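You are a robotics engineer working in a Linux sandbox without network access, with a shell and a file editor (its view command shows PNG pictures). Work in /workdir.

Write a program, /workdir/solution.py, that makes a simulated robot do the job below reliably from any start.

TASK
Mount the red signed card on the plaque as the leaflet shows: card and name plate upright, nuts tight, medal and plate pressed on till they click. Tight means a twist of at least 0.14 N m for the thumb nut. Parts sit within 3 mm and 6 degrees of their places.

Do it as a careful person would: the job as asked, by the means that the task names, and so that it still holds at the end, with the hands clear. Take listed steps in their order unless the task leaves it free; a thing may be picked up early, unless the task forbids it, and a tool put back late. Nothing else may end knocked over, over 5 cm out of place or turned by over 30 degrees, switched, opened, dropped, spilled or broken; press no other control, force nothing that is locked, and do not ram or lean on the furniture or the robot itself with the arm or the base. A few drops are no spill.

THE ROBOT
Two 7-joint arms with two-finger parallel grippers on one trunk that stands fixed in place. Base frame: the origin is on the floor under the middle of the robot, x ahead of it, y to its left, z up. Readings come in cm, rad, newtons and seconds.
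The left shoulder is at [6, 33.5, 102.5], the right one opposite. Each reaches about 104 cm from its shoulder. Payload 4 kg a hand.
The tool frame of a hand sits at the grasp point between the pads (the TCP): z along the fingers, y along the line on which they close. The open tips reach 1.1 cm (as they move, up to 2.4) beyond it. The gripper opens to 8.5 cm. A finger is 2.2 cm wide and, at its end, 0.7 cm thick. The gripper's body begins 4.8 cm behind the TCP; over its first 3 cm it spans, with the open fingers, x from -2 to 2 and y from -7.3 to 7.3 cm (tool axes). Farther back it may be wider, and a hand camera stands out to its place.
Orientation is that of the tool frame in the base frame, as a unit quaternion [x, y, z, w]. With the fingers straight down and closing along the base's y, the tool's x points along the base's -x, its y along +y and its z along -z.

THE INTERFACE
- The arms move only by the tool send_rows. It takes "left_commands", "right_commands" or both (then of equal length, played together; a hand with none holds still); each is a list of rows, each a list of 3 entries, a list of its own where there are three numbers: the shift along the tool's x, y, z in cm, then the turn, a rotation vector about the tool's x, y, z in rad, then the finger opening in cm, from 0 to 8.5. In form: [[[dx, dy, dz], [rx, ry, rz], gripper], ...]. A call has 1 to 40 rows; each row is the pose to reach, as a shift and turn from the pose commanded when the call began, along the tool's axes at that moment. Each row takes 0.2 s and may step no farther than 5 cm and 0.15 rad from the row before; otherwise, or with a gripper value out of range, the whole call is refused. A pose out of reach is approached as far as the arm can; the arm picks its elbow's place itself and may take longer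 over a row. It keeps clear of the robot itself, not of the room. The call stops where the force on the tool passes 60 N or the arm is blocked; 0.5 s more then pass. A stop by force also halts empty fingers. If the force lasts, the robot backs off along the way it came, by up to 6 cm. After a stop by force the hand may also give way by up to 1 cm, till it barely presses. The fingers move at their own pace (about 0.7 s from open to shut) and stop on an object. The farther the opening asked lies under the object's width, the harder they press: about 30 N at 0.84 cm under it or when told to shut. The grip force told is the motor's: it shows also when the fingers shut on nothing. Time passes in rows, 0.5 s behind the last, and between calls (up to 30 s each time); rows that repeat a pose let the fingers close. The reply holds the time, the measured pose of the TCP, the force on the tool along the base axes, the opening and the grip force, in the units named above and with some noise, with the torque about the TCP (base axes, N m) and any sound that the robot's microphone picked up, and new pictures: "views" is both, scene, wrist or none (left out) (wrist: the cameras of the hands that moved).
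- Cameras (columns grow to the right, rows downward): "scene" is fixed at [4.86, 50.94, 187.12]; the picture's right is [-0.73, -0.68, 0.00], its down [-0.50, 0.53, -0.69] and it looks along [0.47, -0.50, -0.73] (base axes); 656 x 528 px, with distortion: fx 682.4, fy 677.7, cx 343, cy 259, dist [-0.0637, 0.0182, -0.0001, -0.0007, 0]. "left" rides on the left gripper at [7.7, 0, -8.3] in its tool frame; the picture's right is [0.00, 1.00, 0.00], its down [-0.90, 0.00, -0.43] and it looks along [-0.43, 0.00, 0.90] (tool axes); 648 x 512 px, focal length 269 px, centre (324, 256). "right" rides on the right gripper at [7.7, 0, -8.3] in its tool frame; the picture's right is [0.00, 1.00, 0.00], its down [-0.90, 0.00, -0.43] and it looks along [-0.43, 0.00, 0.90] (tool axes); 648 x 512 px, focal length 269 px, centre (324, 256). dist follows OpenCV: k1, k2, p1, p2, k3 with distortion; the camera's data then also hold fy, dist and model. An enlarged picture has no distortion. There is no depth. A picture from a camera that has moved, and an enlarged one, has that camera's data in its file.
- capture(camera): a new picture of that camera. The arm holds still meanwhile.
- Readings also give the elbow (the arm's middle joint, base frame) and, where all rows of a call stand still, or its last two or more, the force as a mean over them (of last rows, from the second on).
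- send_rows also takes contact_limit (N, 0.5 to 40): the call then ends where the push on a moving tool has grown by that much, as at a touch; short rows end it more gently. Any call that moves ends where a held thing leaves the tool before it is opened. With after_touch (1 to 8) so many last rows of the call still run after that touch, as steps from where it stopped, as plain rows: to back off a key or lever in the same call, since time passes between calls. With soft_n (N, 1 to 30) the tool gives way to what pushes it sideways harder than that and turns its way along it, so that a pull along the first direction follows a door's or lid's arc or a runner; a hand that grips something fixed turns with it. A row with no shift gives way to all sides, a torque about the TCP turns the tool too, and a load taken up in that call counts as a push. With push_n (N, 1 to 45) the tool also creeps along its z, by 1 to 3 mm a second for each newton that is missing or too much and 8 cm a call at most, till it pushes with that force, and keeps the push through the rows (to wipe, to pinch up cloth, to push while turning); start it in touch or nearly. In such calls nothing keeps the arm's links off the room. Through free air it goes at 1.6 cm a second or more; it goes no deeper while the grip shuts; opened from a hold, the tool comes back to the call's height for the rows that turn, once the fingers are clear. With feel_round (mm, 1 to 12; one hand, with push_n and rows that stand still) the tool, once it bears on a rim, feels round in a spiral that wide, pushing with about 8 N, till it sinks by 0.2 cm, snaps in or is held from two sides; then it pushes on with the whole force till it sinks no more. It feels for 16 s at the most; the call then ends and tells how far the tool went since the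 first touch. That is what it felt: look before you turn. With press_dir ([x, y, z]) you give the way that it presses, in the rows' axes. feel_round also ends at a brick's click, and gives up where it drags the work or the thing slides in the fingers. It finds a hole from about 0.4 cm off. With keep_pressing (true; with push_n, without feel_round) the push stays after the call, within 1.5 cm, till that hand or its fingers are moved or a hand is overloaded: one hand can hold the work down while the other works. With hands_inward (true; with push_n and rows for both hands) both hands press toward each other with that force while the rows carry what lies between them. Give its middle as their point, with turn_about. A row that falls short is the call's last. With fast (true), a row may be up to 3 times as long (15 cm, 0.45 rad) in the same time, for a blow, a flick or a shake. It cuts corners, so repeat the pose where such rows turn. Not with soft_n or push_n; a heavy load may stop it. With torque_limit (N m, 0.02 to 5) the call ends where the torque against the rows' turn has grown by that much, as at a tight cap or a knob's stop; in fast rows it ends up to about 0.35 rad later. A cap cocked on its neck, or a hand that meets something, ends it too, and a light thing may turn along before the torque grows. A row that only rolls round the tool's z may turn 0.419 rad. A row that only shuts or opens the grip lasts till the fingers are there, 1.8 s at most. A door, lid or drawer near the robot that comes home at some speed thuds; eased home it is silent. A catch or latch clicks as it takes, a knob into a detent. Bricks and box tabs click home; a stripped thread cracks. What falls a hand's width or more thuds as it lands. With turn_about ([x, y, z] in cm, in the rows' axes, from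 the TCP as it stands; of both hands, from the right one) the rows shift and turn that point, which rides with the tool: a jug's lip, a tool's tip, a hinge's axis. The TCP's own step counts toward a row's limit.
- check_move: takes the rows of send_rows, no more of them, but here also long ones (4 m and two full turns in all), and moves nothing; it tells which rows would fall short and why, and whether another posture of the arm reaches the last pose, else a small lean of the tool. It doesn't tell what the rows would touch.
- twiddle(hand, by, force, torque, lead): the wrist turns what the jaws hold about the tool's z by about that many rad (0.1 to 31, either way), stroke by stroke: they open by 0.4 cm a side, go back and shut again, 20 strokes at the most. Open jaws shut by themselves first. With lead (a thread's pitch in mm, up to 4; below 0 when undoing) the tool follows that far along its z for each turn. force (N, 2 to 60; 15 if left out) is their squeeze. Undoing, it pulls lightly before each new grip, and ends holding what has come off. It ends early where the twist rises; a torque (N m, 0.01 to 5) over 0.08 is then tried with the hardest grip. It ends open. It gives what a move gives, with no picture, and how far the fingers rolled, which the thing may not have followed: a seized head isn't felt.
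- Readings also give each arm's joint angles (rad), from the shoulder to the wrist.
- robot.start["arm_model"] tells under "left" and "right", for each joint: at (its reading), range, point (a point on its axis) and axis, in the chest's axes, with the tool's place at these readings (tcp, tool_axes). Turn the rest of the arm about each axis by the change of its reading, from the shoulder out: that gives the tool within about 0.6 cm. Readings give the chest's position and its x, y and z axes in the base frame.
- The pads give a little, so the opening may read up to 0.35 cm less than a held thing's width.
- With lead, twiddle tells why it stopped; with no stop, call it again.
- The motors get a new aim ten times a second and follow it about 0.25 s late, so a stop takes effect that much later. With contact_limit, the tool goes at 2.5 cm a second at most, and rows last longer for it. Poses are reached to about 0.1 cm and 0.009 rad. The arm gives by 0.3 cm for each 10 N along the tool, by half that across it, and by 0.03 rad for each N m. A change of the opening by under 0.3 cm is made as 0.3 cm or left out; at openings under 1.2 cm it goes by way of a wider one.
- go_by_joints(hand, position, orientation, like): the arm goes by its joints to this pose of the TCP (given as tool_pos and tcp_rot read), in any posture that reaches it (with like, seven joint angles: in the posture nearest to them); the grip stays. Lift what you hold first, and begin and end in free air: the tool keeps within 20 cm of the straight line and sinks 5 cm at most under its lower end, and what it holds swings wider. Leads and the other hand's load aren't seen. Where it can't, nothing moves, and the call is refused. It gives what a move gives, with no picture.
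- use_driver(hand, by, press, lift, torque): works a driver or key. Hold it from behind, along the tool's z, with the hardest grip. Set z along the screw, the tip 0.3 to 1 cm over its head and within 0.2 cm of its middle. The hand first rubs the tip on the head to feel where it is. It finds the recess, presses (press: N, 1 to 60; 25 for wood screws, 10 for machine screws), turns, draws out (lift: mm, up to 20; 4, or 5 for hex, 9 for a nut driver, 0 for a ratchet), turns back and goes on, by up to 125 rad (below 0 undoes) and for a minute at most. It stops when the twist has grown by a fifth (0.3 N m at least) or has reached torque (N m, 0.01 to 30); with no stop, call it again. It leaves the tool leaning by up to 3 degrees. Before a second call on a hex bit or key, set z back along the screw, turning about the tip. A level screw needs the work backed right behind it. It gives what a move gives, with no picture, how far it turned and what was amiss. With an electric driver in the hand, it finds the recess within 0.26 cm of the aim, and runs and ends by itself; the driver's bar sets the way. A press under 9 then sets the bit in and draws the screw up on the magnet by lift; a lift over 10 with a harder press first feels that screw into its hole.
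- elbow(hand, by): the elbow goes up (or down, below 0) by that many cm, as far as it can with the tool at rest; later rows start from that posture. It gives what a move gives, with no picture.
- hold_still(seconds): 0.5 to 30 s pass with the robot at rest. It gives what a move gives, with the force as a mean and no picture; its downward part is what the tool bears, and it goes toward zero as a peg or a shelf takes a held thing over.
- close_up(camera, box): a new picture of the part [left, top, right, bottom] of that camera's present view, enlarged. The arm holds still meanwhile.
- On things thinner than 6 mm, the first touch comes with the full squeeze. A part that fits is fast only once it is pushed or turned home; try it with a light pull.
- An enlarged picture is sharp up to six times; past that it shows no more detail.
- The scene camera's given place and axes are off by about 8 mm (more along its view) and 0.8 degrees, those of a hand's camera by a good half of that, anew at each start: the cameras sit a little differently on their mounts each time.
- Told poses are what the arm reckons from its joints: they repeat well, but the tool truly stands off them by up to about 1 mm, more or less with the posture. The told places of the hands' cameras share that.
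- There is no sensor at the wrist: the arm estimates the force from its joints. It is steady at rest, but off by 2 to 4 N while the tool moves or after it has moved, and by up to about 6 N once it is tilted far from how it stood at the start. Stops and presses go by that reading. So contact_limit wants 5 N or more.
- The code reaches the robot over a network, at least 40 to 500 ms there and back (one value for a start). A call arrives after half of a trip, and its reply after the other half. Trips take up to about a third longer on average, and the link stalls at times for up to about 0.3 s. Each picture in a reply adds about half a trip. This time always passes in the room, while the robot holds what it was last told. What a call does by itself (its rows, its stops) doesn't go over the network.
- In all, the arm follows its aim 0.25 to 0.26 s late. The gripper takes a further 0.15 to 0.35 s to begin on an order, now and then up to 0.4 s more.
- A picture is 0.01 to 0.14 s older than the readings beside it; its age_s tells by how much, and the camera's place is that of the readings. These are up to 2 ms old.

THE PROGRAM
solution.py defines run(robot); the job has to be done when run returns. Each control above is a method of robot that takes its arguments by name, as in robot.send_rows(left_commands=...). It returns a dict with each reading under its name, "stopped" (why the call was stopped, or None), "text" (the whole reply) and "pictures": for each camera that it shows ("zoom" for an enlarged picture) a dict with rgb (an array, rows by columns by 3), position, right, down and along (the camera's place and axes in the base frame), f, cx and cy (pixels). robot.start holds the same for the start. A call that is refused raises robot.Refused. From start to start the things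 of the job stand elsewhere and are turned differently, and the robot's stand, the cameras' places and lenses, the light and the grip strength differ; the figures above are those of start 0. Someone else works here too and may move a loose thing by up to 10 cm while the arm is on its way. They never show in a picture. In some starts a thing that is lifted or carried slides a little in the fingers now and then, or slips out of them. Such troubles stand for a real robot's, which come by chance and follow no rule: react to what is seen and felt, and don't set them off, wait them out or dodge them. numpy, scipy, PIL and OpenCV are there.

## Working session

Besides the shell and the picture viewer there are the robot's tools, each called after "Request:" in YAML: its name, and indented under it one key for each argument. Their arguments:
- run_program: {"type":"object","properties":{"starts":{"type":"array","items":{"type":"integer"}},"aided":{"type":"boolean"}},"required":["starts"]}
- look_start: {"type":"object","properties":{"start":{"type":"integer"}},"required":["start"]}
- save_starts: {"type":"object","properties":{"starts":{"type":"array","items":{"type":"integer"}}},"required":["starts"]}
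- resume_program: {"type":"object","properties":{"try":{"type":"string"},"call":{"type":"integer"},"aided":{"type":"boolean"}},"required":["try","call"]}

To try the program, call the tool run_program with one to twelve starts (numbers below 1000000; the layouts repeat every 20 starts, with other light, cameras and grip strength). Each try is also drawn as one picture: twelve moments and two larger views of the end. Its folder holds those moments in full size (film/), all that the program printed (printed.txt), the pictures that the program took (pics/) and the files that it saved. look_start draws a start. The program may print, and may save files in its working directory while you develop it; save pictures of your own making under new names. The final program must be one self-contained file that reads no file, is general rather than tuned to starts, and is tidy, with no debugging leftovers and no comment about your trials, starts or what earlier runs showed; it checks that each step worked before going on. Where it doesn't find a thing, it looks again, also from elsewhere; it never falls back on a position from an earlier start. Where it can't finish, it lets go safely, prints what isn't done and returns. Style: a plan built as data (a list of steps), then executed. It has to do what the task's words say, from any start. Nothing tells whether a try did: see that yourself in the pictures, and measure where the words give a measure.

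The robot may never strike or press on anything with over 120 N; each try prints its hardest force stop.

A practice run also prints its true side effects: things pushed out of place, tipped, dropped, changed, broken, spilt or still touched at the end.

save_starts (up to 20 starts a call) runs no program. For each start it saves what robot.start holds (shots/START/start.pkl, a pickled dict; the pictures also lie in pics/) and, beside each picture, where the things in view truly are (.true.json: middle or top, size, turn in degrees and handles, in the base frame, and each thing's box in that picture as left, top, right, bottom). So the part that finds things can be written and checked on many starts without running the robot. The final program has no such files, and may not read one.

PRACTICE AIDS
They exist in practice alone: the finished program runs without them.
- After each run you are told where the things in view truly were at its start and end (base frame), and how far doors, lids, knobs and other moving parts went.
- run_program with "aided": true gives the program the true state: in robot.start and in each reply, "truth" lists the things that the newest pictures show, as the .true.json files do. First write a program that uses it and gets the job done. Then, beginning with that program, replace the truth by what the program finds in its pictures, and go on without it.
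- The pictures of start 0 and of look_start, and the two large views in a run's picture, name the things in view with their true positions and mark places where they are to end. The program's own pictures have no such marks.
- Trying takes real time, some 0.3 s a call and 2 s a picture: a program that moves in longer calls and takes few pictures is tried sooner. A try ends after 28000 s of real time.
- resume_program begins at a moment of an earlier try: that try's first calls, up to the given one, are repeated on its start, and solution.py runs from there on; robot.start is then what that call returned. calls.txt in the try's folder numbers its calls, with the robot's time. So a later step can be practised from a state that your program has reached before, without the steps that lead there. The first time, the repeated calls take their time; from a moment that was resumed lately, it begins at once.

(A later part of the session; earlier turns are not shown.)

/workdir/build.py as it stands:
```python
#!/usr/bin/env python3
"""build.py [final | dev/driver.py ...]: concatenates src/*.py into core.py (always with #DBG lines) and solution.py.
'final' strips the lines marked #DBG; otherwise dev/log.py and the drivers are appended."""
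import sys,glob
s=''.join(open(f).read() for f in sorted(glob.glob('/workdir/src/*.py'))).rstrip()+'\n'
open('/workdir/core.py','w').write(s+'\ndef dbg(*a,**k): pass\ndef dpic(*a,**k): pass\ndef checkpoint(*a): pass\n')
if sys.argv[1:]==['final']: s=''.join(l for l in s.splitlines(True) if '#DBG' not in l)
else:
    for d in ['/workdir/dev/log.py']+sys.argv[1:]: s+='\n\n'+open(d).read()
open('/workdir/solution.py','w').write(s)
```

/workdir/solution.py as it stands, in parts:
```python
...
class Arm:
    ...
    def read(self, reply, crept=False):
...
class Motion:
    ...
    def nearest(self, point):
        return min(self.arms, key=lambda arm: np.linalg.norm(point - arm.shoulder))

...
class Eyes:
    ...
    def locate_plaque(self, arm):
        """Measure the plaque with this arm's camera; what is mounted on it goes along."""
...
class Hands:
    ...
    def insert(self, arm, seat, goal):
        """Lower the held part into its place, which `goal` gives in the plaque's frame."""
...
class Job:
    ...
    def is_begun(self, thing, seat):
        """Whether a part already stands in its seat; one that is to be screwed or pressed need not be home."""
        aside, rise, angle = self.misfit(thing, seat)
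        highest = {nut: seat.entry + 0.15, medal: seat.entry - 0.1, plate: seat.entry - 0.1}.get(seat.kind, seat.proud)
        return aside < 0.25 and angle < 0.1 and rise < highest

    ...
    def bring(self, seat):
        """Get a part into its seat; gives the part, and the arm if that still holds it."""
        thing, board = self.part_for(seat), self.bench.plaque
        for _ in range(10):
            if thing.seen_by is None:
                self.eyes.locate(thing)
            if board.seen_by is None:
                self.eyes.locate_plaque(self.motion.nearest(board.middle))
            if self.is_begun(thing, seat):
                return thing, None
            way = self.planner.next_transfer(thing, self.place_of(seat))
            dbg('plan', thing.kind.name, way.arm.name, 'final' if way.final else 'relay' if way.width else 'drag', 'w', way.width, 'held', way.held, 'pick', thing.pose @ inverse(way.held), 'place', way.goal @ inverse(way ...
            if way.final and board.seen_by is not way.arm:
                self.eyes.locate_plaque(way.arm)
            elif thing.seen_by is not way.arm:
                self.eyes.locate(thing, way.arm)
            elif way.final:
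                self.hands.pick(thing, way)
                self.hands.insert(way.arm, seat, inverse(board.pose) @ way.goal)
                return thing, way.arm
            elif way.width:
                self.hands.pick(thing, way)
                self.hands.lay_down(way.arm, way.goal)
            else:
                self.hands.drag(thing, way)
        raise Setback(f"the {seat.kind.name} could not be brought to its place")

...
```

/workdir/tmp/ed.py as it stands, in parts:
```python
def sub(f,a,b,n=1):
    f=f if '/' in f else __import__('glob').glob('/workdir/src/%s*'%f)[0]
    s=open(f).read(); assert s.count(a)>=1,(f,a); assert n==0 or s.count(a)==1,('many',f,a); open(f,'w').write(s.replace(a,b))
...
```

```bash
cd /workdir; cat src/50_find.py src/60_bench.py
```

```text
# ---------------------------------------------------------------------------------------------
# Finding things in pictures
# ---------------------------------------------------------------------------------------------

def ramp(values, none, full):
    return np.clip((values - none) / (full - none), 0, 1)


def look_of(image, valid, scale):
    """Per pixel: how much it has of each colour, and the doubled direction of its edges."""
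    image = image.astype(np.float32) / 255
    hue, purity, light = cv2.split(cv2.cvtColor(cv2.GaussianBlur(image, (0, 0), 0.6), cv2.COLOR_RGB2HSV))
    hue = (hue + 60) % 360 - 60
    plain = ramp(purity, 0.32, 0.2)
    grey = image.mean(2)
    around = cv2.morphologyEx(grey, cv2.MORPH_OPEN, np.ones((2 * int(0.3 * scale) + 3,) * 2, np.uint8))
    layers = {
        "yellow": ramp(hue, 30, 50) * ramp(hue, 64, 56) * ramp(purity, 0.15, 0.35) * ramp(light, 0.2, 0.35),
        "wood": ramp(hue, 24, 29) * ramp(hue, 62, 52) * ramp(purity, 0.2, 0.3) * ramp(light, 0.12, 0.22),
        "walnut": ramp(hue, 0, 8) * ramp(hue, 33, 28) * ramp(purity, 0.1, 0.25) * ramp(light, 0.62, 0.5),
        "red": ramp(abs(hue), 27, 19) * ramp(purity, 0.35, 0.55),
        "green": ramp(abs(hue - 130), 50, 35) * ramp(purity, 0.12, 0.3) * ramp(light, 0.08, 0.16),
        "blue": ramp(abs(hue - 215), 30, 20) * ramp(purity, 0.3, 0.5),
        "black": ramp(light, 0.38, 0.28) * ramp(purity, 0.55, 0.35),
        "grey": plain,
        "white": plain * ramp(light, 0.5, 0.7),
        "line": plain * ramp((grey - around) / (around + 0.15), 0.03, 0.15),
    }
    logs = np.log(image + 0.1)
    slopes = cv2.Sobel(logs, -1, 1, 0) + 1j * cv2.Sobel(logs, -1, 0, 1)
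    edges = (slopes ** 2).sum(2) / ((abs(slopes) ** 2).sum(2) + 0.3)
    layers["cos"], layers["sin"] = edges.real, edges.imag
    valid = cv2.erode(valid.astype(np.uint8), np.ones((3, 3), np.uint8))
    return {name: (layer * valid).astype(np.float32) for name, layer in layers.items()}


@lru_cache(maxsize=None)
def stencils(kind, detail, tumble=()):
    """A scale (pixels to the cm), and for each heading of the thing the weights on each layer."""
    shape, lie = kind.shape, turn(*tumble)
    scale = np.clip(detail / shape.radius, 2.0, detail / 3.5)
    half = int((1.1 * shape.radius + 1.8) * scale)
    chosen, across, _ = shape.edges(apply(inverse(lie), [0.01, 0.01, 500.0]))
    level = abs(apply(lie, shape.tangents[chosen])[:, 2]) < 0.5
    points, across = apply(lie, shape.points[chosen[level]])[:, :2], apply(lie, across[level]) @ [1, 1j, 0]
    span = 2 * np.pi / (1 if tumble else kind.alike)
    count = max(1, round(span * shape.radius * scale / 2.5))
    result = []
    for angle in np.arange(count) * span / count:
        to_pixels = scale * turn(z=angle)[:2, :2].T
        columns, rows = np.round(points @ to_pixels + half).astype(int).T
        edges = np.zeros((2 * half + 1,) * 2, complex)
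        np.add.at(edges, (rows, columns), (across * np.exp(1j * angle)) ** 2 / len(points))
        layers = {"cos": edges.real, "sin": edges.imag}
        for colour, outline, hole, weight in () if tumble else kind.paint:
            area = np.zeros(edges.shape)
            for polygon, value in ((outline, 1), (hole, 0)):
                if polygon is not None:
                    cv2.fillPoly(area, [np.round(16 * (polygon @ to_pixels + half)).astype(np.int32)], value, shift=4)
            layers[colour] = layers.get(colour, 0) + weight * area / area.sum()
        result.append((angle, {name: layer.astype(np.float32) for name, layer in layers.items()}))
    return scale, result


def sweep(kind, view, middle, extent, count=1, tumble=()):
    """The likeliest level poses of a thing within `extent` (x, y) of a point, at its height.

    With a tumble, they are poses so turned from facing the camera, and go by the edges alone.
    """
    scale, headings = stencils(kind, 36 if max(extent) < 8 or kind is cover else 20, tumble)
    plane = shift(*middle) @ swing(UP, unit(view.eye - middle) if tumble else UP)
    border = len(headings[0][1]["cos"]) // 2
    size = tuple(2 * (int(length * scale) + border) + 1 for length in extent)
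    fine = int(np.ceil(7 / scale))
    layers = look_of(*view.flatten(plane, (size[0] * fine, size[1] * fine), scale * fine), scale * fine)
    layers = {name: cv2.resize(layers[name], size, interpolation=cv2.INTER_AREA) for name in headings[0][1]}
    best = angles = None
    for angle, weights in headings:
        cues = {name: cv2.matchTemplate(layers[name], stencil, cv2.TM_CCORR) for name, stencil in weights.items()}
        cues["cos"] += cues.pop("sin")
        scores = np.prod([np.maximum(cue, 0) + 0.03 for cue in cues.values()], 0) ** (1 / len(cues))
        if best is None:
            best, angles = scores, np.full(scores.shape, angle)
        angles[scores > best] = angle
        best = np.maximum(best, scores)
    found = []
    for _ in range(count):
        row, column = np.unravel_index(best.argmax(), best.shape)
        pose = placed(plane, on_plane(plane, size, scale, [column + border, row + border]))
        found.append(Fit(pose @ turn(z=angles[row, column]) @ turn(*tumble), float(best[row, column])))
        cv2.circle(best, (int(column), int(row)), int(1.3 * kind.shape.radius * scale), -9.0, -1)
    return found


def lettering(pose, views):
    """How much print the plate shows where the ends of its long upper line belong."""
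    patches = [cv2.remap(view.smooth(), view.project(apply(pose, points))[None].astype(np.float32), None,
                         cv2.INTER_LINEAR).sum(2) for view in views for points in LONG_LINE_ENDS]
    return sum(patch.std() / (patch.mean() + 30) for patch in patches)


def best_fits(shape, poses, views, reaches, count, play=FREE):
    return sorted((fit(shape, pose, views, reaches, play) for pose in poses), key=lambda found: -found.score)[:count]


def settle(kind, views, guesses, taken=()):
    """The best fit to all views, given for each a list of poses that may look right from there."""
    shape, poses = kind.shape, []
    reach = np.clip(0.08 * shape.radius, 0.35, 0.6)
    for view, own in zip(views, guesses):
        for found in best_fits(shape, own, [view], (reach, 0.7 * reach, 0.4 * reach, 0.1), 3):
            sight = unit(found.pose[:3, 3] - view.eye)
            poses += [shift(*sight * depth) @ found.pose for depth in (-1.6, -0.8, 0.0, 0.8, 1.6)]
    poses = [found.pose @ turn(z=twist) for found in best_fits(shape, poses, views, (reach, 0.6 * reach, 0.12), 4)
             for twist in ((-0.17, 0.0, 0.17) if kind is nut else (0.0,))]
    fits = (found for found in best_fits(shape, poses, views, FINE, len(poses))
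            if all(np.linalg.norm(found.pose[:3, 3] - point) > 1.3 for point in taken)
            and all(view.holds(view.project(found.pose[:3, 3])) for view in views))
    return next(fits, Fit(np.eye(4), 0.0))


def measure_at(kind, views, near, taken):
    """The best fit of a thing that lies at about a point's height in any of its ways, and its colours' match."""
    colour, guesses = 0.0, [[] for _ in views]
    for view, own in zip(views, guesses):
        sightings = (sighting for sighting in sweep(kind, view, near, (3.0, 3.0), 1 + len(taken))
                     if all(off_line(view.eye, sighting.pose[:3, 3], point) > 1.3 for point in taken))
        for sighting in islice(sightings, 1):
            colour = max(colour, sighting.score)
            own += [sighting.pose @ turn(z=end) @ lie
                    for end in ((0.0,) if kind.alike > 1 else (0.0, np.pi)) for lie in (np.eye(4), *kind.lies)]
    return settle(kind, views, guesses, taken), colour


def measure(kind, views, near, taken=()):
    """Fit a thing that lies near a point, or above or below it; also tell how well its colours match.

    taken: the middles of other things like it, which are to be passed over
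    """
    results = []
    for place in near + np.outer((0.0, 2.2, -2.2), UP):
        results.append(measure_at(kind, views, place, taken))
        found = results[-1][0]
        if found.score > kind.sure and abs(found.pose[2, 3] - place[2]) > 1.0:
            results.append(measure_at(kind, views, found.pose[:3, 3], taken))
        best = max((found for found, _ in results), key=lambda found: found.score)
        if best.score > 1.45 * kind.sure:
            break
    if kind.tumbles and best.score < kind.sure:
        found = settle(kind, views, [[sweep(kind, view, near, (3.5, 3.5), 1, tumble)[0].pose for tumble in kind.tumbles]
                                     for view in views])
        if found.score > best.score and found.pose[2, 2] < 0.5:
            return found, found.score
    if kind is plate and lettering(best.pose @ turn(z=np.pi), views) > lettering(best.pose, views):
        best = fit(kind.shape, best.pose @ turn(z=np.pi), views, FINE)
    return best, max(colour for _, colour in results)


def calibration(kind, views, near):
    """The change of the camera's mount that makes all views show the thing in one place."""
    found, _ = measure(kind, views[1:2], near)
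    if found.score < 0.6 * kind.sure:
        return np.eye(4), 0.0
    poses = [sweep(kind, view, found.pose[:3, 3], (3.0, 3.0))[0].pose for view in views]
    poses = [fit(kind.shape, pose, [view], (0.4, 0.3, 0.2, 0.12), LEVEL).pose for pose, view in zip(poses, views)]
    for index, pose in enumerate(poses):
        poses[index] = pose @ turn(z=np.pi * round(wrap(heading(poses[0]) - heading(pose)) / np.pi))
    anchor, change = poses[0], np.zeros(12)
    for reach in (0.12, 0.08, 0.05):
        sights = []
        for pose, view in zip(poses, views):
            pose = fit(kind.shape, pose, [view], (reach, reach)).pose
            points, across, offsets, clarity = find_edges(kind.shape, pose, view, reach)
            local = inverse(view.camera)
            normals = across @ local[:3, :3].T
            heights = np.sum(normals * apply(local @ pose, points), 1) + offsets
            sights.append((local, points, normals, heights, clarity / (1 + (2 * offsets / reach) ** 2)))

        def misses(x):
            pose, mount = anchor @ nudge(x[6:]), inverse(nudge(x[:6]))
            return np.concatenate([weights * (np.sum(normals * apply(mount @ local @ pose, points), 1) - heights)
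                                   for local, points, normals, heights, weights in sights])

        change = least_squares(misses, change, loss="soft_l1", f_scale=0.01, x_scale=[1, 1, 1, 0.05, 0.05, 0.05] * 2).x
        pose, correction = anchor @ nudge(change[6:]), nudge(change[:6])
        poses = [view.camera @ inverse(view.camera @ correction) @ pose for view in views]
    return correction, min(fit(kind.shape, pose, [view], (0.08,), FIXED).score for pose, view in zip(poses, views))


# ---------------------------------------------------------------------------------------------
# What is on the table, and how the hands get about in it
# ---------------------------------------------------------------------------------------------

@dataclass(eq=False)
class Thing:
    """A thing where it was last seen.

    seen_by, views: the arm that measured it there, and its pictures
    seat: once it is mounted, its pose on the plaque
    """
    kind: Kind
    pose: np.ndarray
    seen_by: Arm = None
    views: list = field(default_factory=list)
    seat: np.ndarray = None

    @property
    def middle(self):
        return apply(self.pose, [0, 0, self.kind.shape.low[2] / 2])

    def outline(self, margin):
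        return apply(self.pose, self.kind.shape.box(margin))


class Bench:
    """The table's height, the things on it, and the bounds that the hands keep within."""

    def __init__(self):
        self.table, self.things = -np.inf, []
        self.back, self.right = np.inf, -np.inf

    def all(self, kind):
        return [thing for thing in self.things if thing.kind is kind]

    @property
    def plaque(self):
        return self.all(plaque)[0]

    def parts(self, skip=None):
        """Shape and pose of each part that may hide something."""
        return [(thing.kind.shape, thing.pose) for thing in self.things if thing.kind.grips and thing is not skip]

    def move_plaque(self, pose):
        self.plaque.pose = pose
        for thing in self.things:
            if thing.seat is not None:
                thing.pose = pose @ thing.seat

    def keep_off_walls(self, shoulder):
        """The light tent and the wall stand beyond the things: go no farther than the hand's size past them."""
        places = np.array([thing.pose[:3, 3] for thing in self.things])
        self.back, self.right = places[:, 0].max() + 12.0, min(places[:, 1].min(), shoulder[1] - 3.0) - 12.0

    def gaps(self, points, skip=()):
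        """How far each point stays from the table, the bounds and the things."""
        gaps = np.min([points[:, 2] - self.table, self.back - points[:, 0], points[:, 1] - self.right], 0)
        for thing in self.things:
            if thing not in skip:
                shape, box = thing.kind.shape, thing.outline(2.5)
                near = np.flatnonzero(points[:, 2] < box[:, 2].max())
                local = apply(inverse(thing.pose), points[near])
                inside = np.all((local > shape.low - 2.5) & (local < shape.high + 2.5), 1)
                if inside.any():
                    gaps[near[inside]] = np.minimum(gaps[near[inside]], shape.distance(local[inside]))
        return np.minimum(gaps, 2.5)

    def surface(self, points, skip=()):
        """The height of what lies uppermost at the place of each point."""
        floor, heights = at_height(points[:, :2], self.table), np.zeros(len(points))
        for thing in self.things:
            if thing not in skip:
                local = inverse(thing.pose)
                rays = np.tile(-local[:3, 2], (len(points), 1))
                heights = np.maximum(heights, -Shape.meets(apply(local, floor), rays, thing.kind.shape.faces))
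        return self.table + heights

    def resting(self, thing, pose):
        """About how a thing lies when let down from a pose: a broad one tips onto what bears it."""
        shape = thing.kind.shape
        slope, pose = (0.7, shift(*pose[:3, 3]) @ turn(z=heading(pose))) if thing.kind.is_broad else (0.0, pose)
        points = apply(pose, shape.filling())
        lacks = self.surface(points, (thing,)) - points[:, 2]
        levers = np.c_[np.ones(len(points)), points[:, :2] - pose[:2, 3]]
        lift, along_x, along_y = linprog([1, 0, 0], -levers, -lacks, bounds=[(None, None), *[(-slope, slope)] * 2]).x
        return placed(swing(UP, unit([-along_x, -along_y, 1])) @ pose, pose[:3, 3] + lift * UP)

    def bears(self, thing, pose):
        """Whether a thing can lie at a pose: not sunk in the table, nor high over it with nothing near."""
        points = apply(pose, thing.kind.shape.filling())
        return -0.6 < points[:, 2].min() - self.table < RAIL_HEIGHT + 1.6 or abs(self.gaps(points, (thing,)).min()) < 0.6

    def spread(self):
        """The least and the greatest x and y of the plaque and the rests."""
        points = np.vstack([thing.outline(0.0) for kind in (plaque, frame_rest, card_rest) for thing in self.all(kind)])
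        return points.min(0)[:2], points.max(0)[:2]

    def astray(self, point):
        """How far a point lies outside the part of the table that the plaque and the rests take up."""
        low, high = self.spread()
        return np.linalg.norm(point[:2] - np.clip(point[:2], low + 1.5, high - 1.5))

    def is_around(self, point):
        """Whether a point lies in the part of the table where things may be."""
        low, high = self.spread()
        aside = 22.0 if self.all(frame_rest) and self.all(card_rest) else 45.0
        return np.all((point[:2] > low - (12.0, aside)) & (point[:2] < high + (22.0, aside)))

    def room(self, tool, opening, skip=(), load=None):
        """Room to spare around a hand and its load (points in the tool frame); below 0 it is too tight."""
        points, margins = hand_points(round(opening, 1))
        room = np.min(self.gaps(apply(tool, points), skip) - margins)
        return room if load is None else min(room, self.gaps(apply(tool, load), skip).min())

    def route(self, arm, goal, opening):
        """A clear path between two poses in free air: straight, or as low as may be over the things."""
        skip, load, points = (), None, hand_points(round(opening, 1))[0]
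        if arm.holding:
            skip, load = (arm.holding,), apply(arm.held, arm.holding.kind.shape.box(0.0, 7))
            points = np.vstack([points, load])

        def raised(pose, height, back):
            lift = self.table + height - apply(pose, points)[:, 2].min()
            return arm.within_reach(shift(-back, 0, max(lift, 0.0)) @ pose, 2.0)

        def end_first(stops):
            """The same route with a broad load turned along it, so that it would bridge the gaps if it fell."""
            loads = [stop @ arm.held for stop in stops[1:3]]
            course = np.arctan2(*(loads[1] - loads[0])[1::-1, 3])
            options = [[arm.within_reach(shift(*pose[:3, 3]) @ turn(z=course + side - heading(pose))
                                         @ shift(*-pose[:3, 3]) @ stop, 2.0) for pose, stop in zip(loads, stops[1:3])]
                       for side in (-np.pi / 2, np.pi / 2)]
            rolls = [np.array([arm.posture(pose)[2] for pose in (stops[0], *turned, goal)]) for turned in options]
            efforts = [abs(np.diff(roll)).sum() + 100 * (abs(roll).max() > WRIST_ROLL_LIMIT) for roll in rolls]
            return [stops[0], *options[np.argmin(efforts)], *stops[3:]] if min(efforts) < 100 else stops

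        def inland(stops):
            """The same route bent away from the table's front edge, over which a small load might roll."""
            bends = [between(stops[1], stops[2], share)[:3, 3] for share in (0.2, 0.8)]
            inward = [max(0.0, self.spread()[0][0] + 7.0 - bend[0]) for bend in bends]
            return [stops[0], *(arm.within_reach(shift(x) @ placed(stop, bend), 2.0)
                                for x, bend, stop in zip(inward, bends, stops[1:3])), *stops[3:]]

        routes = [[goal]] + [[raised(arm.pose, height, 0), raised(arm.pose, height, back),
                              raised(goal, height, back), raised(goal, height, 0), goal]
                             for heights in ((3.4, 4.5, 5.7, 6.6), (10.0, 14.0), (28.0,))
                             for back in (0, 4, 8, 14) for height in heights]
        if arm.holding and apart(arm.pose @ arm.held, goal @ arm.held)[0] > 6.0:
            routes = [*map(end_first if arm.holding.kind.is_broad else inland, routes[1:5]), *routes]
        wanted = min(0.8, *(self.room(end, opening, skip, load) - 0.1 for end in (arm.pose, goal)))
        spare = min(1.0, *(arm.posture(end)[0] - 0.2 for end in (arm.pose, goal)))
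        for stops in routes:
            legs = [(a, b) for a, b in zip([arm.pose] + stops, stops) if not np.allclose(a, b, atol=0.01)]
            probes = [pose for leg in legs for pose in arm.line(*leg, step=1.0)]
            if all(arm.posture(pose)[0] > spare and self.room(pose, opening, skip, load) > wanted for pose in probes):
                step = 3.0 if arm.holding else 4.5
                return [pose for a, b in legs for pose in arm.line(a, b, step) + [b]] or [goal]
        raise arm.fail(f"there is no clear way for the {arm.name} hand", goal)

    def vantage(self, arm, target, height, aside):
        """A tool pose in free air from which the camera looks down on a point."""
        outward = np.arctan2(*(target - arm.shoulder)[1::-1])
        tool = pointing_down(target, outward) @ turn(y=0.35)
        eye = apply(shift(*target) @ turn(z=outward), [0.0, aside, height])
        tool = arm.within_reach(placed(tool, eye - tool[:3, :3] @ arm.mount[:3, 3]))
        for _ in range(20):
            if self.room(tool, MAX_OPENING) > 1.0:
                break
            tool = arm.within_reach(shift(-0.4, 0.2, 0.5) @ tool)
        return tool


class Motion:
    """Takes the hands about in free air; one works over the table while the other waits aside."""

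    def __init__(self, robot, bench):
        self.bench = bench
        self.arms = [Arm(robot, name) for name in ("left", "right")]

    @property
    def clock(self):
        return max(arm.clock for arm in self.arms)

    def nearest(self, point):
        return min(self.arms, key=lambda arm: np.linalg.norm(point - arm.shoulder))

    @staticmethod
    def waiting_place(arm):
        return pointing_down(arm.shoulder + WAITING_PLACE, 0.0)

    def get_ready(self):
        """Bring both hands in front of their shoulders, elbows up and wrists unwound."""
        for arm in self.arms:
            home = self.waiting_place(arm)
            if abs(arm.position[1]) > abs(home[1, 3]) + 2.5:
                inside = [min(arm.position[0], 33.0), home[1, 3], max(arm.position[2], home[2, 3])]
                arm.move(arm.rolled_to(placed(arm.pose, inside), np.clip(arm.roll, -2.8, 2.8)))
            try:
                arm.unwind(home)
            except Setback:
                arm.move(home)
            if np.linalg.norm(arm.position - home[:3, 3]) > 1.0:
                raise Setback(f"the {arm.name} hand did not get to its waiting place")

    def park(self, arm):
        """Take a hand to its waiting place, and undo there what its arm has wound up."""
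        home = self.waiting_place(arm)
        try:
            if np.linalg.norm(arm.position - home[:3, 3]) > 1.0:
                self.travel(arm, home, arm.grip)
        except Setback:
            if not arm.is_wound:
                raise
            arm.move(arm.within_reach(placed(arm.pose, [*arm.position[:2], home[2, 3]])))
        if arm.is_wound:
            dbg('UNWIND', arm.name, arm.joints)  #DBG
            arm.unwind(home)

    def go(self, arm, goal, opening=MAX_OPENING):
        for other in self.arms:
            if other is not arm:
                self.park(other)
        if arm.is_wound and not arm.holding:
            self.park(arm)
        self.travel(arm, goal, arm.grip if arm.holding else opening)

    def travel(self, arm, goal, opening):
        for _ in range(2):
            if not arm.follow(self.bench.route(arm, goal, opening), opening):
                arm.rest()
                arm.expect_load()
                raise arm.fail(f"the {arm.name} hand was stopped on its way", goal)
            arm.raise_elbow()
            if np.all(np.less(apart(arm.measured, goal), (0.6, 0.05))):
                return
            dbg('SHORT', arm.name, goal, arm.pose, arm.joints, arm.posture(goal))  #DBG
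        raise arm.fail(f"the {arm.name} hand fell short of its goal", goal)
```

```bash
cd /workdir; cat src/80_grasps.py
```

```text
# ---------------------------------------------------------------------------------------------
# Choosing how to take a thing, and where to bring it first if it cannot go on at once
# ---------------------------------------------------------------------------------------------

SLACK, LEAST_SLACK = 0.9, 0.5    # how much wider than a thing the fingers come and go
APPROACH = 2.4                   # the last stretch to a thing, along the fingers
DROP = 0.16                      # from how high over its seat a part may be let go
GIVE = 0.15                      # how far the fingertips may be pushed back by what a thing lies on
STEEPEST = 1.2                   # how far the hand may lean
TOPPLE = 0.85                    # the slope at which a thing held by its faces is stood down, to topple flat


@dataclass(eq=False)
class Transfer:
    """One way to take a thing (`held` is its pose in the tool frame) and the pose to bring it to.

    With no width, the shut fingertips press on top of it.
    """
    arm: Arm
    held: np.ndarray
    width: float
    goal: np.ndarray = None
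    final: bool = False


@lru_cache(maxsize=None)
def holds(kind):
    """Every way the pads can hold a thing: how poor each is, the thing's pose in the tool frame, its width."""
    result = []
    for grip, end in product(kind.grips, (-np.pi / 2, np.pi / 2)):
        depth, pitches = grip.waist + grip.bite, np.arange(-grip.pitches, min(grip.pitches + 1, 24)) * np.pi / 24
        for pitch, offset, along, less in product(pitches, np.unique(np.linspace(-grip.span, grip.span, 7)),
                                                  (0.0, -0.6, 0.6), (0.0, 0.1, 0.2, 0.4)):
            if depth - less > 0.12:
                tool = (grip.frame @ turn(z=end) @ turn(x=np.pi) @ shift(offset) @ turn(y=pitch)
                        @ shift(along, 0, grip.bite - less - tip_reach(grip.width)))
                result.append((grip.cost + 0.25 * abs(offset) + 0.3 * abs(along) + less / depth, inverse(tool), grip.width))
    return tuple(map(np.array, zip(*result)))


def cheapest_first(options, *surcharges):
    """Yield (cost, item) in the order of the cost plus the item's surcharges, worked out only as needed."""
    heap = [(cost, index, 0, item) for index, (cost, item) in enumerate(options)]
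    heapq.heapify(heap)
    while heap:
        cost, index, paid, item = heapq.heappop(heap)
        if paid == len(surcharges):
            yield cost, item
        elif (extra := surcharges[paid](item)) < np.inf:
            heapq.heappush(heap, (cost + extra, index, paid + 1, item))


def cheapest(options, *surcharges):
    return next(cheapest_first(options, *surcharges), (np.inf, None))


def lean(tool):
    """Angle between the fingers and straight down."""
    return np.arccos(np.clip(-tool[..., 2, 2], -1, 1))


def stretch(way, pose):
    """How awkward it is for the arm to hold a thing at this pose; infinite if out of reach."""
    tool = pose @ inverse(way.held)
    postures = [way.arm.posture(stop) for stop in (tool, tool @ shift(z=-1.0))]
    spare, bends, rolls = min(posture[0] for posture in postures), *np.abs(postures).T[1:]
    failures = sum(np.linalg.norm((failure - tool)[:2, 3]) < 2.5 and apart(failure, tool)[1] < 0.3
                   for failure in way.arm.failures)
    if (spare < 0.1 or bends.min() < 0.35 or bends.max() > 2.0 or rolls.max() > WRIST_ROLL_LIMIT
            or failures > 2 or way.arm.is_hemmed_in(tool)):
        return np.inf
    return (0.8 * failures ** 2 + 0.1 * max(0.0, 6.0 - spare) + 0.8 * max(0.0, 2.0 - spare)
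            + 0.4 * max(0.0, rolls.max() - 2.0) + 0.01 * rolls.max() + 0.003 * np.linalg.norm(tool[:3, 3] - way.arm.shoulder))


class Planner:
    """Weighs the ways of taking a thing by the arms' reach and the room around the hand."""

    def __init__(self, bench, arms):
        self.bench, self.arms = bench, arms

    def forget_failures(self):
        for arm in self.arms:
            arm.failures.clear()

    def tightness(self, thing, way, pose, give=GIVE):
        """How cramped the hand is when it holds the thing at this pose; infinite if it does not fit in."""
        def room(back, slack):
            return self.bench.room(tool @ shift(z=-back), way.width + slack, (thing,))

        tool = pose @ inverse(way.held)
        stages = ((give, 0.0), (give, LEAST_SLACK), (1.2, LEAST_SLACK), (APPROACH, LEAST_SLACK))
        if any(room(*stage) < -0.02 for stage in stages):
            return np.inf
        return (2.0 * max(0.0, -room(0.0, 0.0))
                + 3.0 * max(0.0, 0.25 - min(room(back, SLACK) for back in (0.3, 1.2, APPROACH))))

    def opening_round(self, thing, tool, width):
        """How wide the fingers may open round a thing."""
        roomy = all(self.bench.room(tool @ shift(z=-back), width + SLACK, (thing,)) > 0 for back in (0.3, 1.2, APPROACH))
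        return min(MAX_OPENING, width + (SLACK if roomy else LEAST_SLACK))

    def ways(self, thing, pose, slant=np.pi, offset=np.inf):
        """(cost, Transfer) for each hold that does not lean the hand too far with the thing at this pose.

        slant, offset: how askew and how far off the middle the thing may sit between the fingers
        """
        costs, helds, widths = holds(thing.kind)
        tools = pose[:3, :3] @ helds[:, :3, :3].transpose(0, 2, 1)
        usable = (lean(tools) < STEEPEST) & (lean(helds) <= slant) & (abs(helds[:, 0, 3]) <= offset)
        return [(cost + 0.1 * (arm is not thing.seen_by), Transfer(arm, held, width)) for arm in self.arms
                for cost, held, width in zip(*(values[usable] for values in (costs + 0.7 * lean(tools), helds, widths)))]

    def best_pick(self, thing, pose, ways):
        return cheapest(ways, lambda way: stretch(way, pose), lambda way: self.tightness(thing, way, pose))

    def onto_seat(self, thing, pose, seat):
        """The cost and the best way of taking a thing from a pose straight to its seat, if there is one."""
        kind = thing.kind
        goals = [seat @ turn(z=index * 2 * np.pi / kind.alike) for index in range(kind.alike)]
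        ways = self.ways(thing, pose, 0.01, 0.01) if kind is nut else self.ways(thing, pose, 0.7, 2.6)
        at_start = lru_cache(maxsize=None)(lambda way: self.tightness(thing, way, pose))
        cost, move = cheapest([(cost + 1.5 * lean(way.held), (way, goal)) for cost, way in ways for goal in goals],
                              lambda move: stretch(move[0], pose) + stretch(*move), lambda move: at_start(move[0]),
                              lambda move: self.tightness(thing, move[0], shift(z=DROP) @ move[1], 0.0))
        return cost, move and replace(move[0], goal=move[1], final=True)

    def spots(self, thing, rails):
        """Places where a thing can be laid: on the rests, and a broad one on their rails or beside the studs."""
        spots = [self.bench.plaque.pose @ shift(5.2)] if thing.kind.is_broad else []
        for kind, places in ((frame_rest, FRAME_RAILS), (card_rest, CARD_RAILS)):
            for rest in self.bench.all(kind):
                spots += [rest.pose @ shift(x, y) for x, y in product((-6.5, -3, 0, 3, 6.5), (-6, -3.2))]
                spots += [rest.pose @ shift(x, y, RAIL_HEIGHT) for x, y in places if rails]
        return spots

    @staticmethod
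    def releases(kind, way, sideways):
        """Poses in which a thing so held may be let go: (cost, that pose, the pose it then comes to lie in)."""
        line, side = way.held[1, :3], np.sign(way.held[2, 0])
        if abs(line[2]) > 0.5:
            hinge = shift(side * kind.shape.high[0])
            return [(0.0, hinge @ turn(y=side * TOPPLE) @ inverse(hinge), np.eye(4))]
        square = turn(z=-np.arctan2(line[1], line[0]))
        if sideways:
            return [(0.0, turn(x=tip) @ square, turn(x=tip) @ square) for tip in (np.pi / 2, -np.pi / 2)]
        return [(abs(tip), turn(x=tip) @ square, square) for tip in (0.0, *kind.tips, *np.negative(kind.tips))]

    def lay_downs(self, thing, ways, sideways=False):
        """Ways to lay a thing down, each with another pose that it comes to lie in."""
        shape, options, used = thing.kind.shape, [], set()
        places = {rails: [(0.01 * np.linalg.norm(spot[:3, 3] - thing.middle) - 0.3 * (spot[2, 3] - self.bench.table),
                           spot @ turn(z=angle)) for spot in self.spots(thing, rails) for angle in np.arange(12) * np.pi / 6]
                  for rails in (False, True)}
        for cost, way in ways:
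            for extra, *poses in self.releases(thing.kind, way, sideways):
                released, lying = (shift(z=-apply(pose, shape.hull)[:, 2].min()) @ pose for pose in poses)
                tool, (points, margins) = released @ inverse(way.held), hand_points(round(way.width, 1))
                fall = max(0.0, np.max(margins - apply(tool, points)[:, 2]))
                if lean(tool) < STEEPEST and fall < 0.45:
                    options += [(cost + extra + lean(tool) + 2.0 * fall + far, (way, place, shift(z=fall) @ released, lying))
                                for far, place in places[thing.kind.is_broad and tilt(released) < 0.1]]

        def key(pose):
            return (*np.round(pose[:2, 3] / 2), *np.round(pose[:2, 2 if sideways else 0], 1))

        def crowded(move):
            _, place, _, lying = move
            if key(place @ lying) in used:
                return np.inf
            under = self.bench.surface(apply(place @ lying, shape.filling() * (1 + 0.5 / shape.radius)), (thing,))
            return 0.0 if under.max() < place[2, 3] + 0.1 else np.inf

        for _, (way, place, released, lying) in cheapest_first(
                options, lambda move: stretch(move[0], move[1] @ move[2]), crowded,
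                lambda move: self.tightness(thing, move[0], move[1] @ move[2], 0.0)):
            if key(place @ lying) not in used:
                used.add(key(place @ lying))
                yield replace(way, goal=place @ released), place @ lying

    def picks(self, thing, pose):
        """For each arm and each slant of the thing between the fingers, the best way to take it."""
        groups = {}
        for cost, way in self.ways(thing, pose):
            slant = (way.arm, way.width, *np.round(way.held[:3, 2], 2), round(way.held[0, 3], 1))
            groups.setdefault(slant, []).append((cost, way))
        return [best for group in groups.values() if (best := self.best_pick(thing, pose, group))[1]]

    def by_way_of_a_rest(self, thing, pose, seat, sideways):
        """A first move that lays the thing where it can be taken better: face up, or else on its side."""
        for way, lying in islice(self.lay_downs(thing, self.picks(thing, pose), sideways), 12 if sideways else 60):
            if self.by_way_of_a_rest(thing, lying, seat, False) if sideways else self.onto_seat(thing, lying, seat)[1]:
                return way
        return None

    def pressing(self, thing, goal, top):
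        """The cost and the best way of keeping the shut fingertips at a point on a thing while it goes to a pose."""
        options = []
        for arm, angle, pitch in product(self.arms, np.arange(8) * np.pi / 4, (0.0, -0.3, 0.3, -0.6, 0.6)):
            tool = (pointing_down(top, heading(thing.pose) + angle) @ turn(y=pitch)
                    @ shift(1.1 * np.sign(pitch), 0, -tip_reach(0.0)))
            options.append((3.0 * abs(pitch) + 0.1 * abs(np.sin(2 * angle)) + 0.1 * (arm is not thing.seen_by),
                            Transfer(arm, inverse(tool) @ thing.pose, 0.0, goal)))
        return cheapest(options, lambda way: stretch(way, thing.pose) + stretch(way, goal),
                        lambda way: max(self.tightness(thing, way, between(thing.pose, goal, share))
                                        for share in np.linspace(0, 1, 5)))

    def by_dragging(self, thing):
        """A way to drag a thing that cannot be taken as it lies to where it lies flat and free.

        A broad thing that leans is pressed at its high edge, which tips it level, and drawn uphill.
        """
        def gap(pose):
            return self.bench.gaps(apply(shift(z=0.2) @ pose, shape.filling()), (thing,)).min()

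        def way_to(lying):
            return self.pressing(thing, shift(*(lying - start)[:2, 3]) @ thing.pose, top)

        shape, start, uphill = thing.kind.shape, thing.pose, np.zeros(2)
        top = np.r_[thing.middle[:2], apply(start, shape.hull)[:, 2].max()]
        if thing.kind.is_broad and tilt(start) > 0.1:
            slope, uphill = start[2, :2], -unit(start[:2, 2])
            top = apply(start, [*slope / np.max(abs(slope) / (shape.high[:2] - 0.2)), 0])
            start = shift(*top) @ swing(start[:3, 2], UP) @ shift(*-top) @ start
        options, wanted = [], min(0.0, gap(start) - 0.05)
        for course in unit(disc(1.0, sides=16)):
            for length in np.arange(1, 17) / 2:
                moved = shift(*length * course) @ start
                if (gap(moved) < wanted or course @ uphill < 0.5 * uphill @ uphill
                        or self.bench.astray(moved[:3, 3]) > self.bench.astray(start[:3, 3])):
                    break
                if length % 1 == 0:
                    lying = self.bench.resting(thing, moved)
                    options.append((0.12 * abs(length - 3) + 6.0 * tilt(lying), lying))
        _, lying = cheapest(options, lambda lying: way_to(lying)[0],
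                            lambda lying: min(2.0, self.best_pick(thing, lying, self.ways(thing, lying, 0.01))[0]))
        return None if lying is None else way_to(lying)[1]

    def next_transfer(self, thing, seat):
        way = (self.onto_seat(thing, thing.pose, seat)[1] or self.by_way_of_a_rest(thing, thing.pose, seat, False)
               or thing.kind in (nut, plate) and self.by_way_of_a_rest(thing, thing.pose, seat, True)
               or self.by_dragging(thing))
        if not way:
            thing.seen_by = None
            self.forget_failures()
            raise Setback(f"there is no way to take the {thing.kind.name} as it lies")
        return way
```

```bash
cd /workdir; cat tmp/ed.py; python3 - <<'E'
import sys; sys.path.insert(0,'tmp')
from ed import *
sub('95','''            if board.seen_by is None:
                self.eyes.locate_plaque(self.motion.nearest(board.middle))
            if self.is_begun(thing, seat):
''','''            if board.seen_by is None:
                self.eyes.locate_plaque(self.motion.nearest(board.middle))
            if self.is_begun(thing, seat) and board.seen_by is not thing.seen_by:
                self.eyes.locate_plaque(thing.seen_by)
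            if self.is_begun(thing, seat):
''')
E
./build.py final; python3 -m pyflakes solution.py 2>&1 | head; awk 'length>120{print FILENAME": "FNR": "length}' solution.py; grep -n "dbg\|dpic\|_f(\|checkpoint\|DBG" solution.py; wc solution.py
```

```text
def sub(f,a,b,n=1):
    f=f if '/' in f else __import__('glob').glob('/workdir/src/%s*'%f)[0]
    s=open(f).read(); assert s.count(a)>=1,(f,a); assert n==0 or s.count(a)==1,('many',f,a); open(f,'w').write(s.replace(a,b))
def cut(f,a,b,new):
    """replace from the start of a up to (not including) b"""
    f=f if '/' in f else __import__('glob').glob('/workdir/src/%s*'%f)[0]
    s=open(f).read(); assert s.count(a)==1,(s.count(a),f,a); i=s.index(a); j=s.index(b,i+1) if b else len(s); open(f,'w').write(s[:i]+new+s[j:])
python3.13: No module named pyflakes
solution.py: 281: 124
solution.py: 550: 121
solution.py: 635: 123
solution.py: 658: 124
solution.py: 660: 124
solution.py: 1036: 121
solution.py: 1305: 121
solution.py: 1436: 124
solution.py: 1472: 126
solution.py: 1499: 121
solution.py: 1511: 121
solution.py: 1552: 125
solution.py: 1560: 125
solution.py: 1762: 124
  2024  12098 102338 solution.py
```

```bash
cd /workdir; awk 'length>120{print FNR": "$0}' solution.py; cat > tmp/lint.py <<'E'
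import ast,sys,collections
src=open('/workdir/solution.py').read(); t=ast.parse(src)
loads=collections.Counter(); attrs=collections.Counter()
for n in ast.walk(t):
    if isinstance(n,ast.Name) and isinstance(n.ctx,ast.Load): loads[n.id]+=1
    if isinstance(n,ast.Attribute) and isinstance(n.ctx,ast.Load): attrs[n.attr]+=1
for n in t.body:
    names=[]
    if isinstance(n,(ast.FunctionDef,ast.ClassDef)): names=[n.name]
    if isinstance(n,ast.Assign): names=[x.id for tg in n.targets for x in ast.walk(tg) if isinstance(x,ast.Name)]
    if isinstance(n,(ast.Import,ast.ImportFrom)): names=[(a.asname or a.name) for a in n.names]
    for x in names:
        if not loads[x]: print('unused global',x)
    if isinstance(n,ast.ClassDef):
        for m in n.body:
            if isinstance(m,ast.FunctionDef) and not attrs[m.name] and not m.name.startswith('__'): print('unused method',n.name,m.name)
            if isinstance(m,ast.AnnAssign) and not attrs[m.target.id]: print('unused field',n.name,m.target.id)
for n in ast.walk(t):
    if isinstance(n,ast.Attribute) and isinstance(n.ctx,ast.Store) and not attrs[n.attr]: print('unused attr',n.attr,n.lineno)
    if isinstance(n,ast.FunctionDef):
        st={x.id for x in ast.walk(n) if isinstance(x,ast.Name) and isinstance(x.ctx,ast.Store)}|{a.arg for a in n.args.args}
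        ld={x.id for x in ast.walk(n) if isinstance(x,ast.Name) and isinstance(x.ctx,ast.Load)}
        for x in st-ld-{'_','self'}: print('unused local',n.name,x)
E
python3 tmp/lint.py; grep -n "#" solution.py | grep -v "# ---" 
```

```text
281:         """Whether the first and third joints have turned far against each other, as they may with the upper arm upright."""
550:                   + [(oblong(4.8, 1.2, x, y + gap), 0, RAIL_HEIGHT, None) for x, y in CARD_RAILS for gap in (-2.5, 2.5)],
635:                     (("white", oblong(42, 1.2, 0, 0.7), None, 1), ("white", oblong(47, 3.5), oblong(43, 3.5, 0, 1.3), -1)))
658:              tumbles=tuple((angle * x, angle * y) for angle in np.linspace(1.2, np.pi, 6) for x, y in ((1, 0), (0.7, 0.7))),
660: plate = Kind("name plate", PLATE, (("yellow", oblong(5.2, 2.3), None, 1), ("yellow", oblong(8, 5.2), oblong(6.2, 3.4), -1)),
1036:         return -0.6 < points[:, 2].min() - self.table < RAIL_HEIGHT + 1.6 or abs(self.gaps(points, (thing,)).min()) < 0.6
1305:         """Look closely at a place: how convincing it is that the thing lies there or close by, and the thing so seen."""
1436:                 result.append((grip.cost + 0.25 * abs(offset) + 0.3 * abs(along) + less / depth, inverse(tool), grip.width))
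1472:             + 0.4 * max(0.0, rolls.max() - 2.0) + 0.01 * rolls.max() + 0.003 * np.linalg.norm(tool[:3, 3] - way.arm.shoulder))
1499:         roomy = all(self.bench.room(tool @ shift(z=-back), width + SLACK, (thing,)) > 0 for back in (0.3, 1.2, APPROACH))
1511:                 for cost, held, width in zip(*(values[usable] for values in (costs + 0.7 * lean(tools), helds, widths)))]
1552:                            spot @ turn(z=angle)) for spot in self.spots(thing, rails) for angle in np.arange(12) * np.pi / 6]
1560:                     options += [(cost + extra + lean(tool) + 2.0 * fall + far, (way, place, shift(z=fall) @ released, lying))
1762:         arm.move(shift(z=-0.6 - 3.0 * np.sin(tilt(thing.pose)) * thing.kind.is_broad) @ tool, step=0.12, contact_limit=DRAG)
unused method View rays
unused local measure_at own
unused attr force 265
unused attr solids 441
unused attr marks 441
27:# Poses
118:# The hand's shape, its camera and the arm
123:WAITING_PLACE = (21.0, 0.0, 17.0)    # of a hand, from its shoulder
413:# The shapes of the things on the table
516:# From afar the plaque is simply darker than the table; close by, its gloss can make it lighter.
668:# Fitting a shape to the edges in pictures
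758:# Finding things in pictures
947:# What is on the table, and how the hands get about in it
1184:# Looking
1187:# Places of a hand's camera for looking over the table, from its shoulder: ahead, inward, up.
1189:# Poses for calibrating a camera: the wrist's roll, then the tool's shift (x, y) and turn (x, y).
1193:CONVINCING = 0.21    # a fit's score times its colours' match, from which no other place need be looked at
1401:# Choosing how to take a thing, and where to bring it first if it cannot go on at once
1404:SLACK, LEAST_SLACK = 0.9, 0.5    # how much wider than a thing the fingers come and go
1405:APPROACH = 2.4                   # the last stretch to a thing, along the fingers
1406:DROP = 0.16                      # from how high over its seat a part may be let go
1407:GIVE = 0.15                      # how far the fingertips may be pushed back by what a thing lies on
1408:STEEPEST = 1.2                   # how far the hand may lean
1409:TOPPLE = 0.85                    # the slope at which a thing held by its faces is stood down, to topple flat
1650:# Handling
1653:HOVER = 1.3                      # how far over its counterpart a part waits while the hand takes aim
1654:TOUCH = 10.0                     # push at which a lowered thing has landed
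1655:DRAG = 7.0                       # push under which a thing follows the fingertips
1656:PRESS = 36.0                     # push that sends the medal or the plate home
1657:THREAD_LEAD, TIGHT = 1.0, 0.22   # mm a turn, N m
1830:# The job
```

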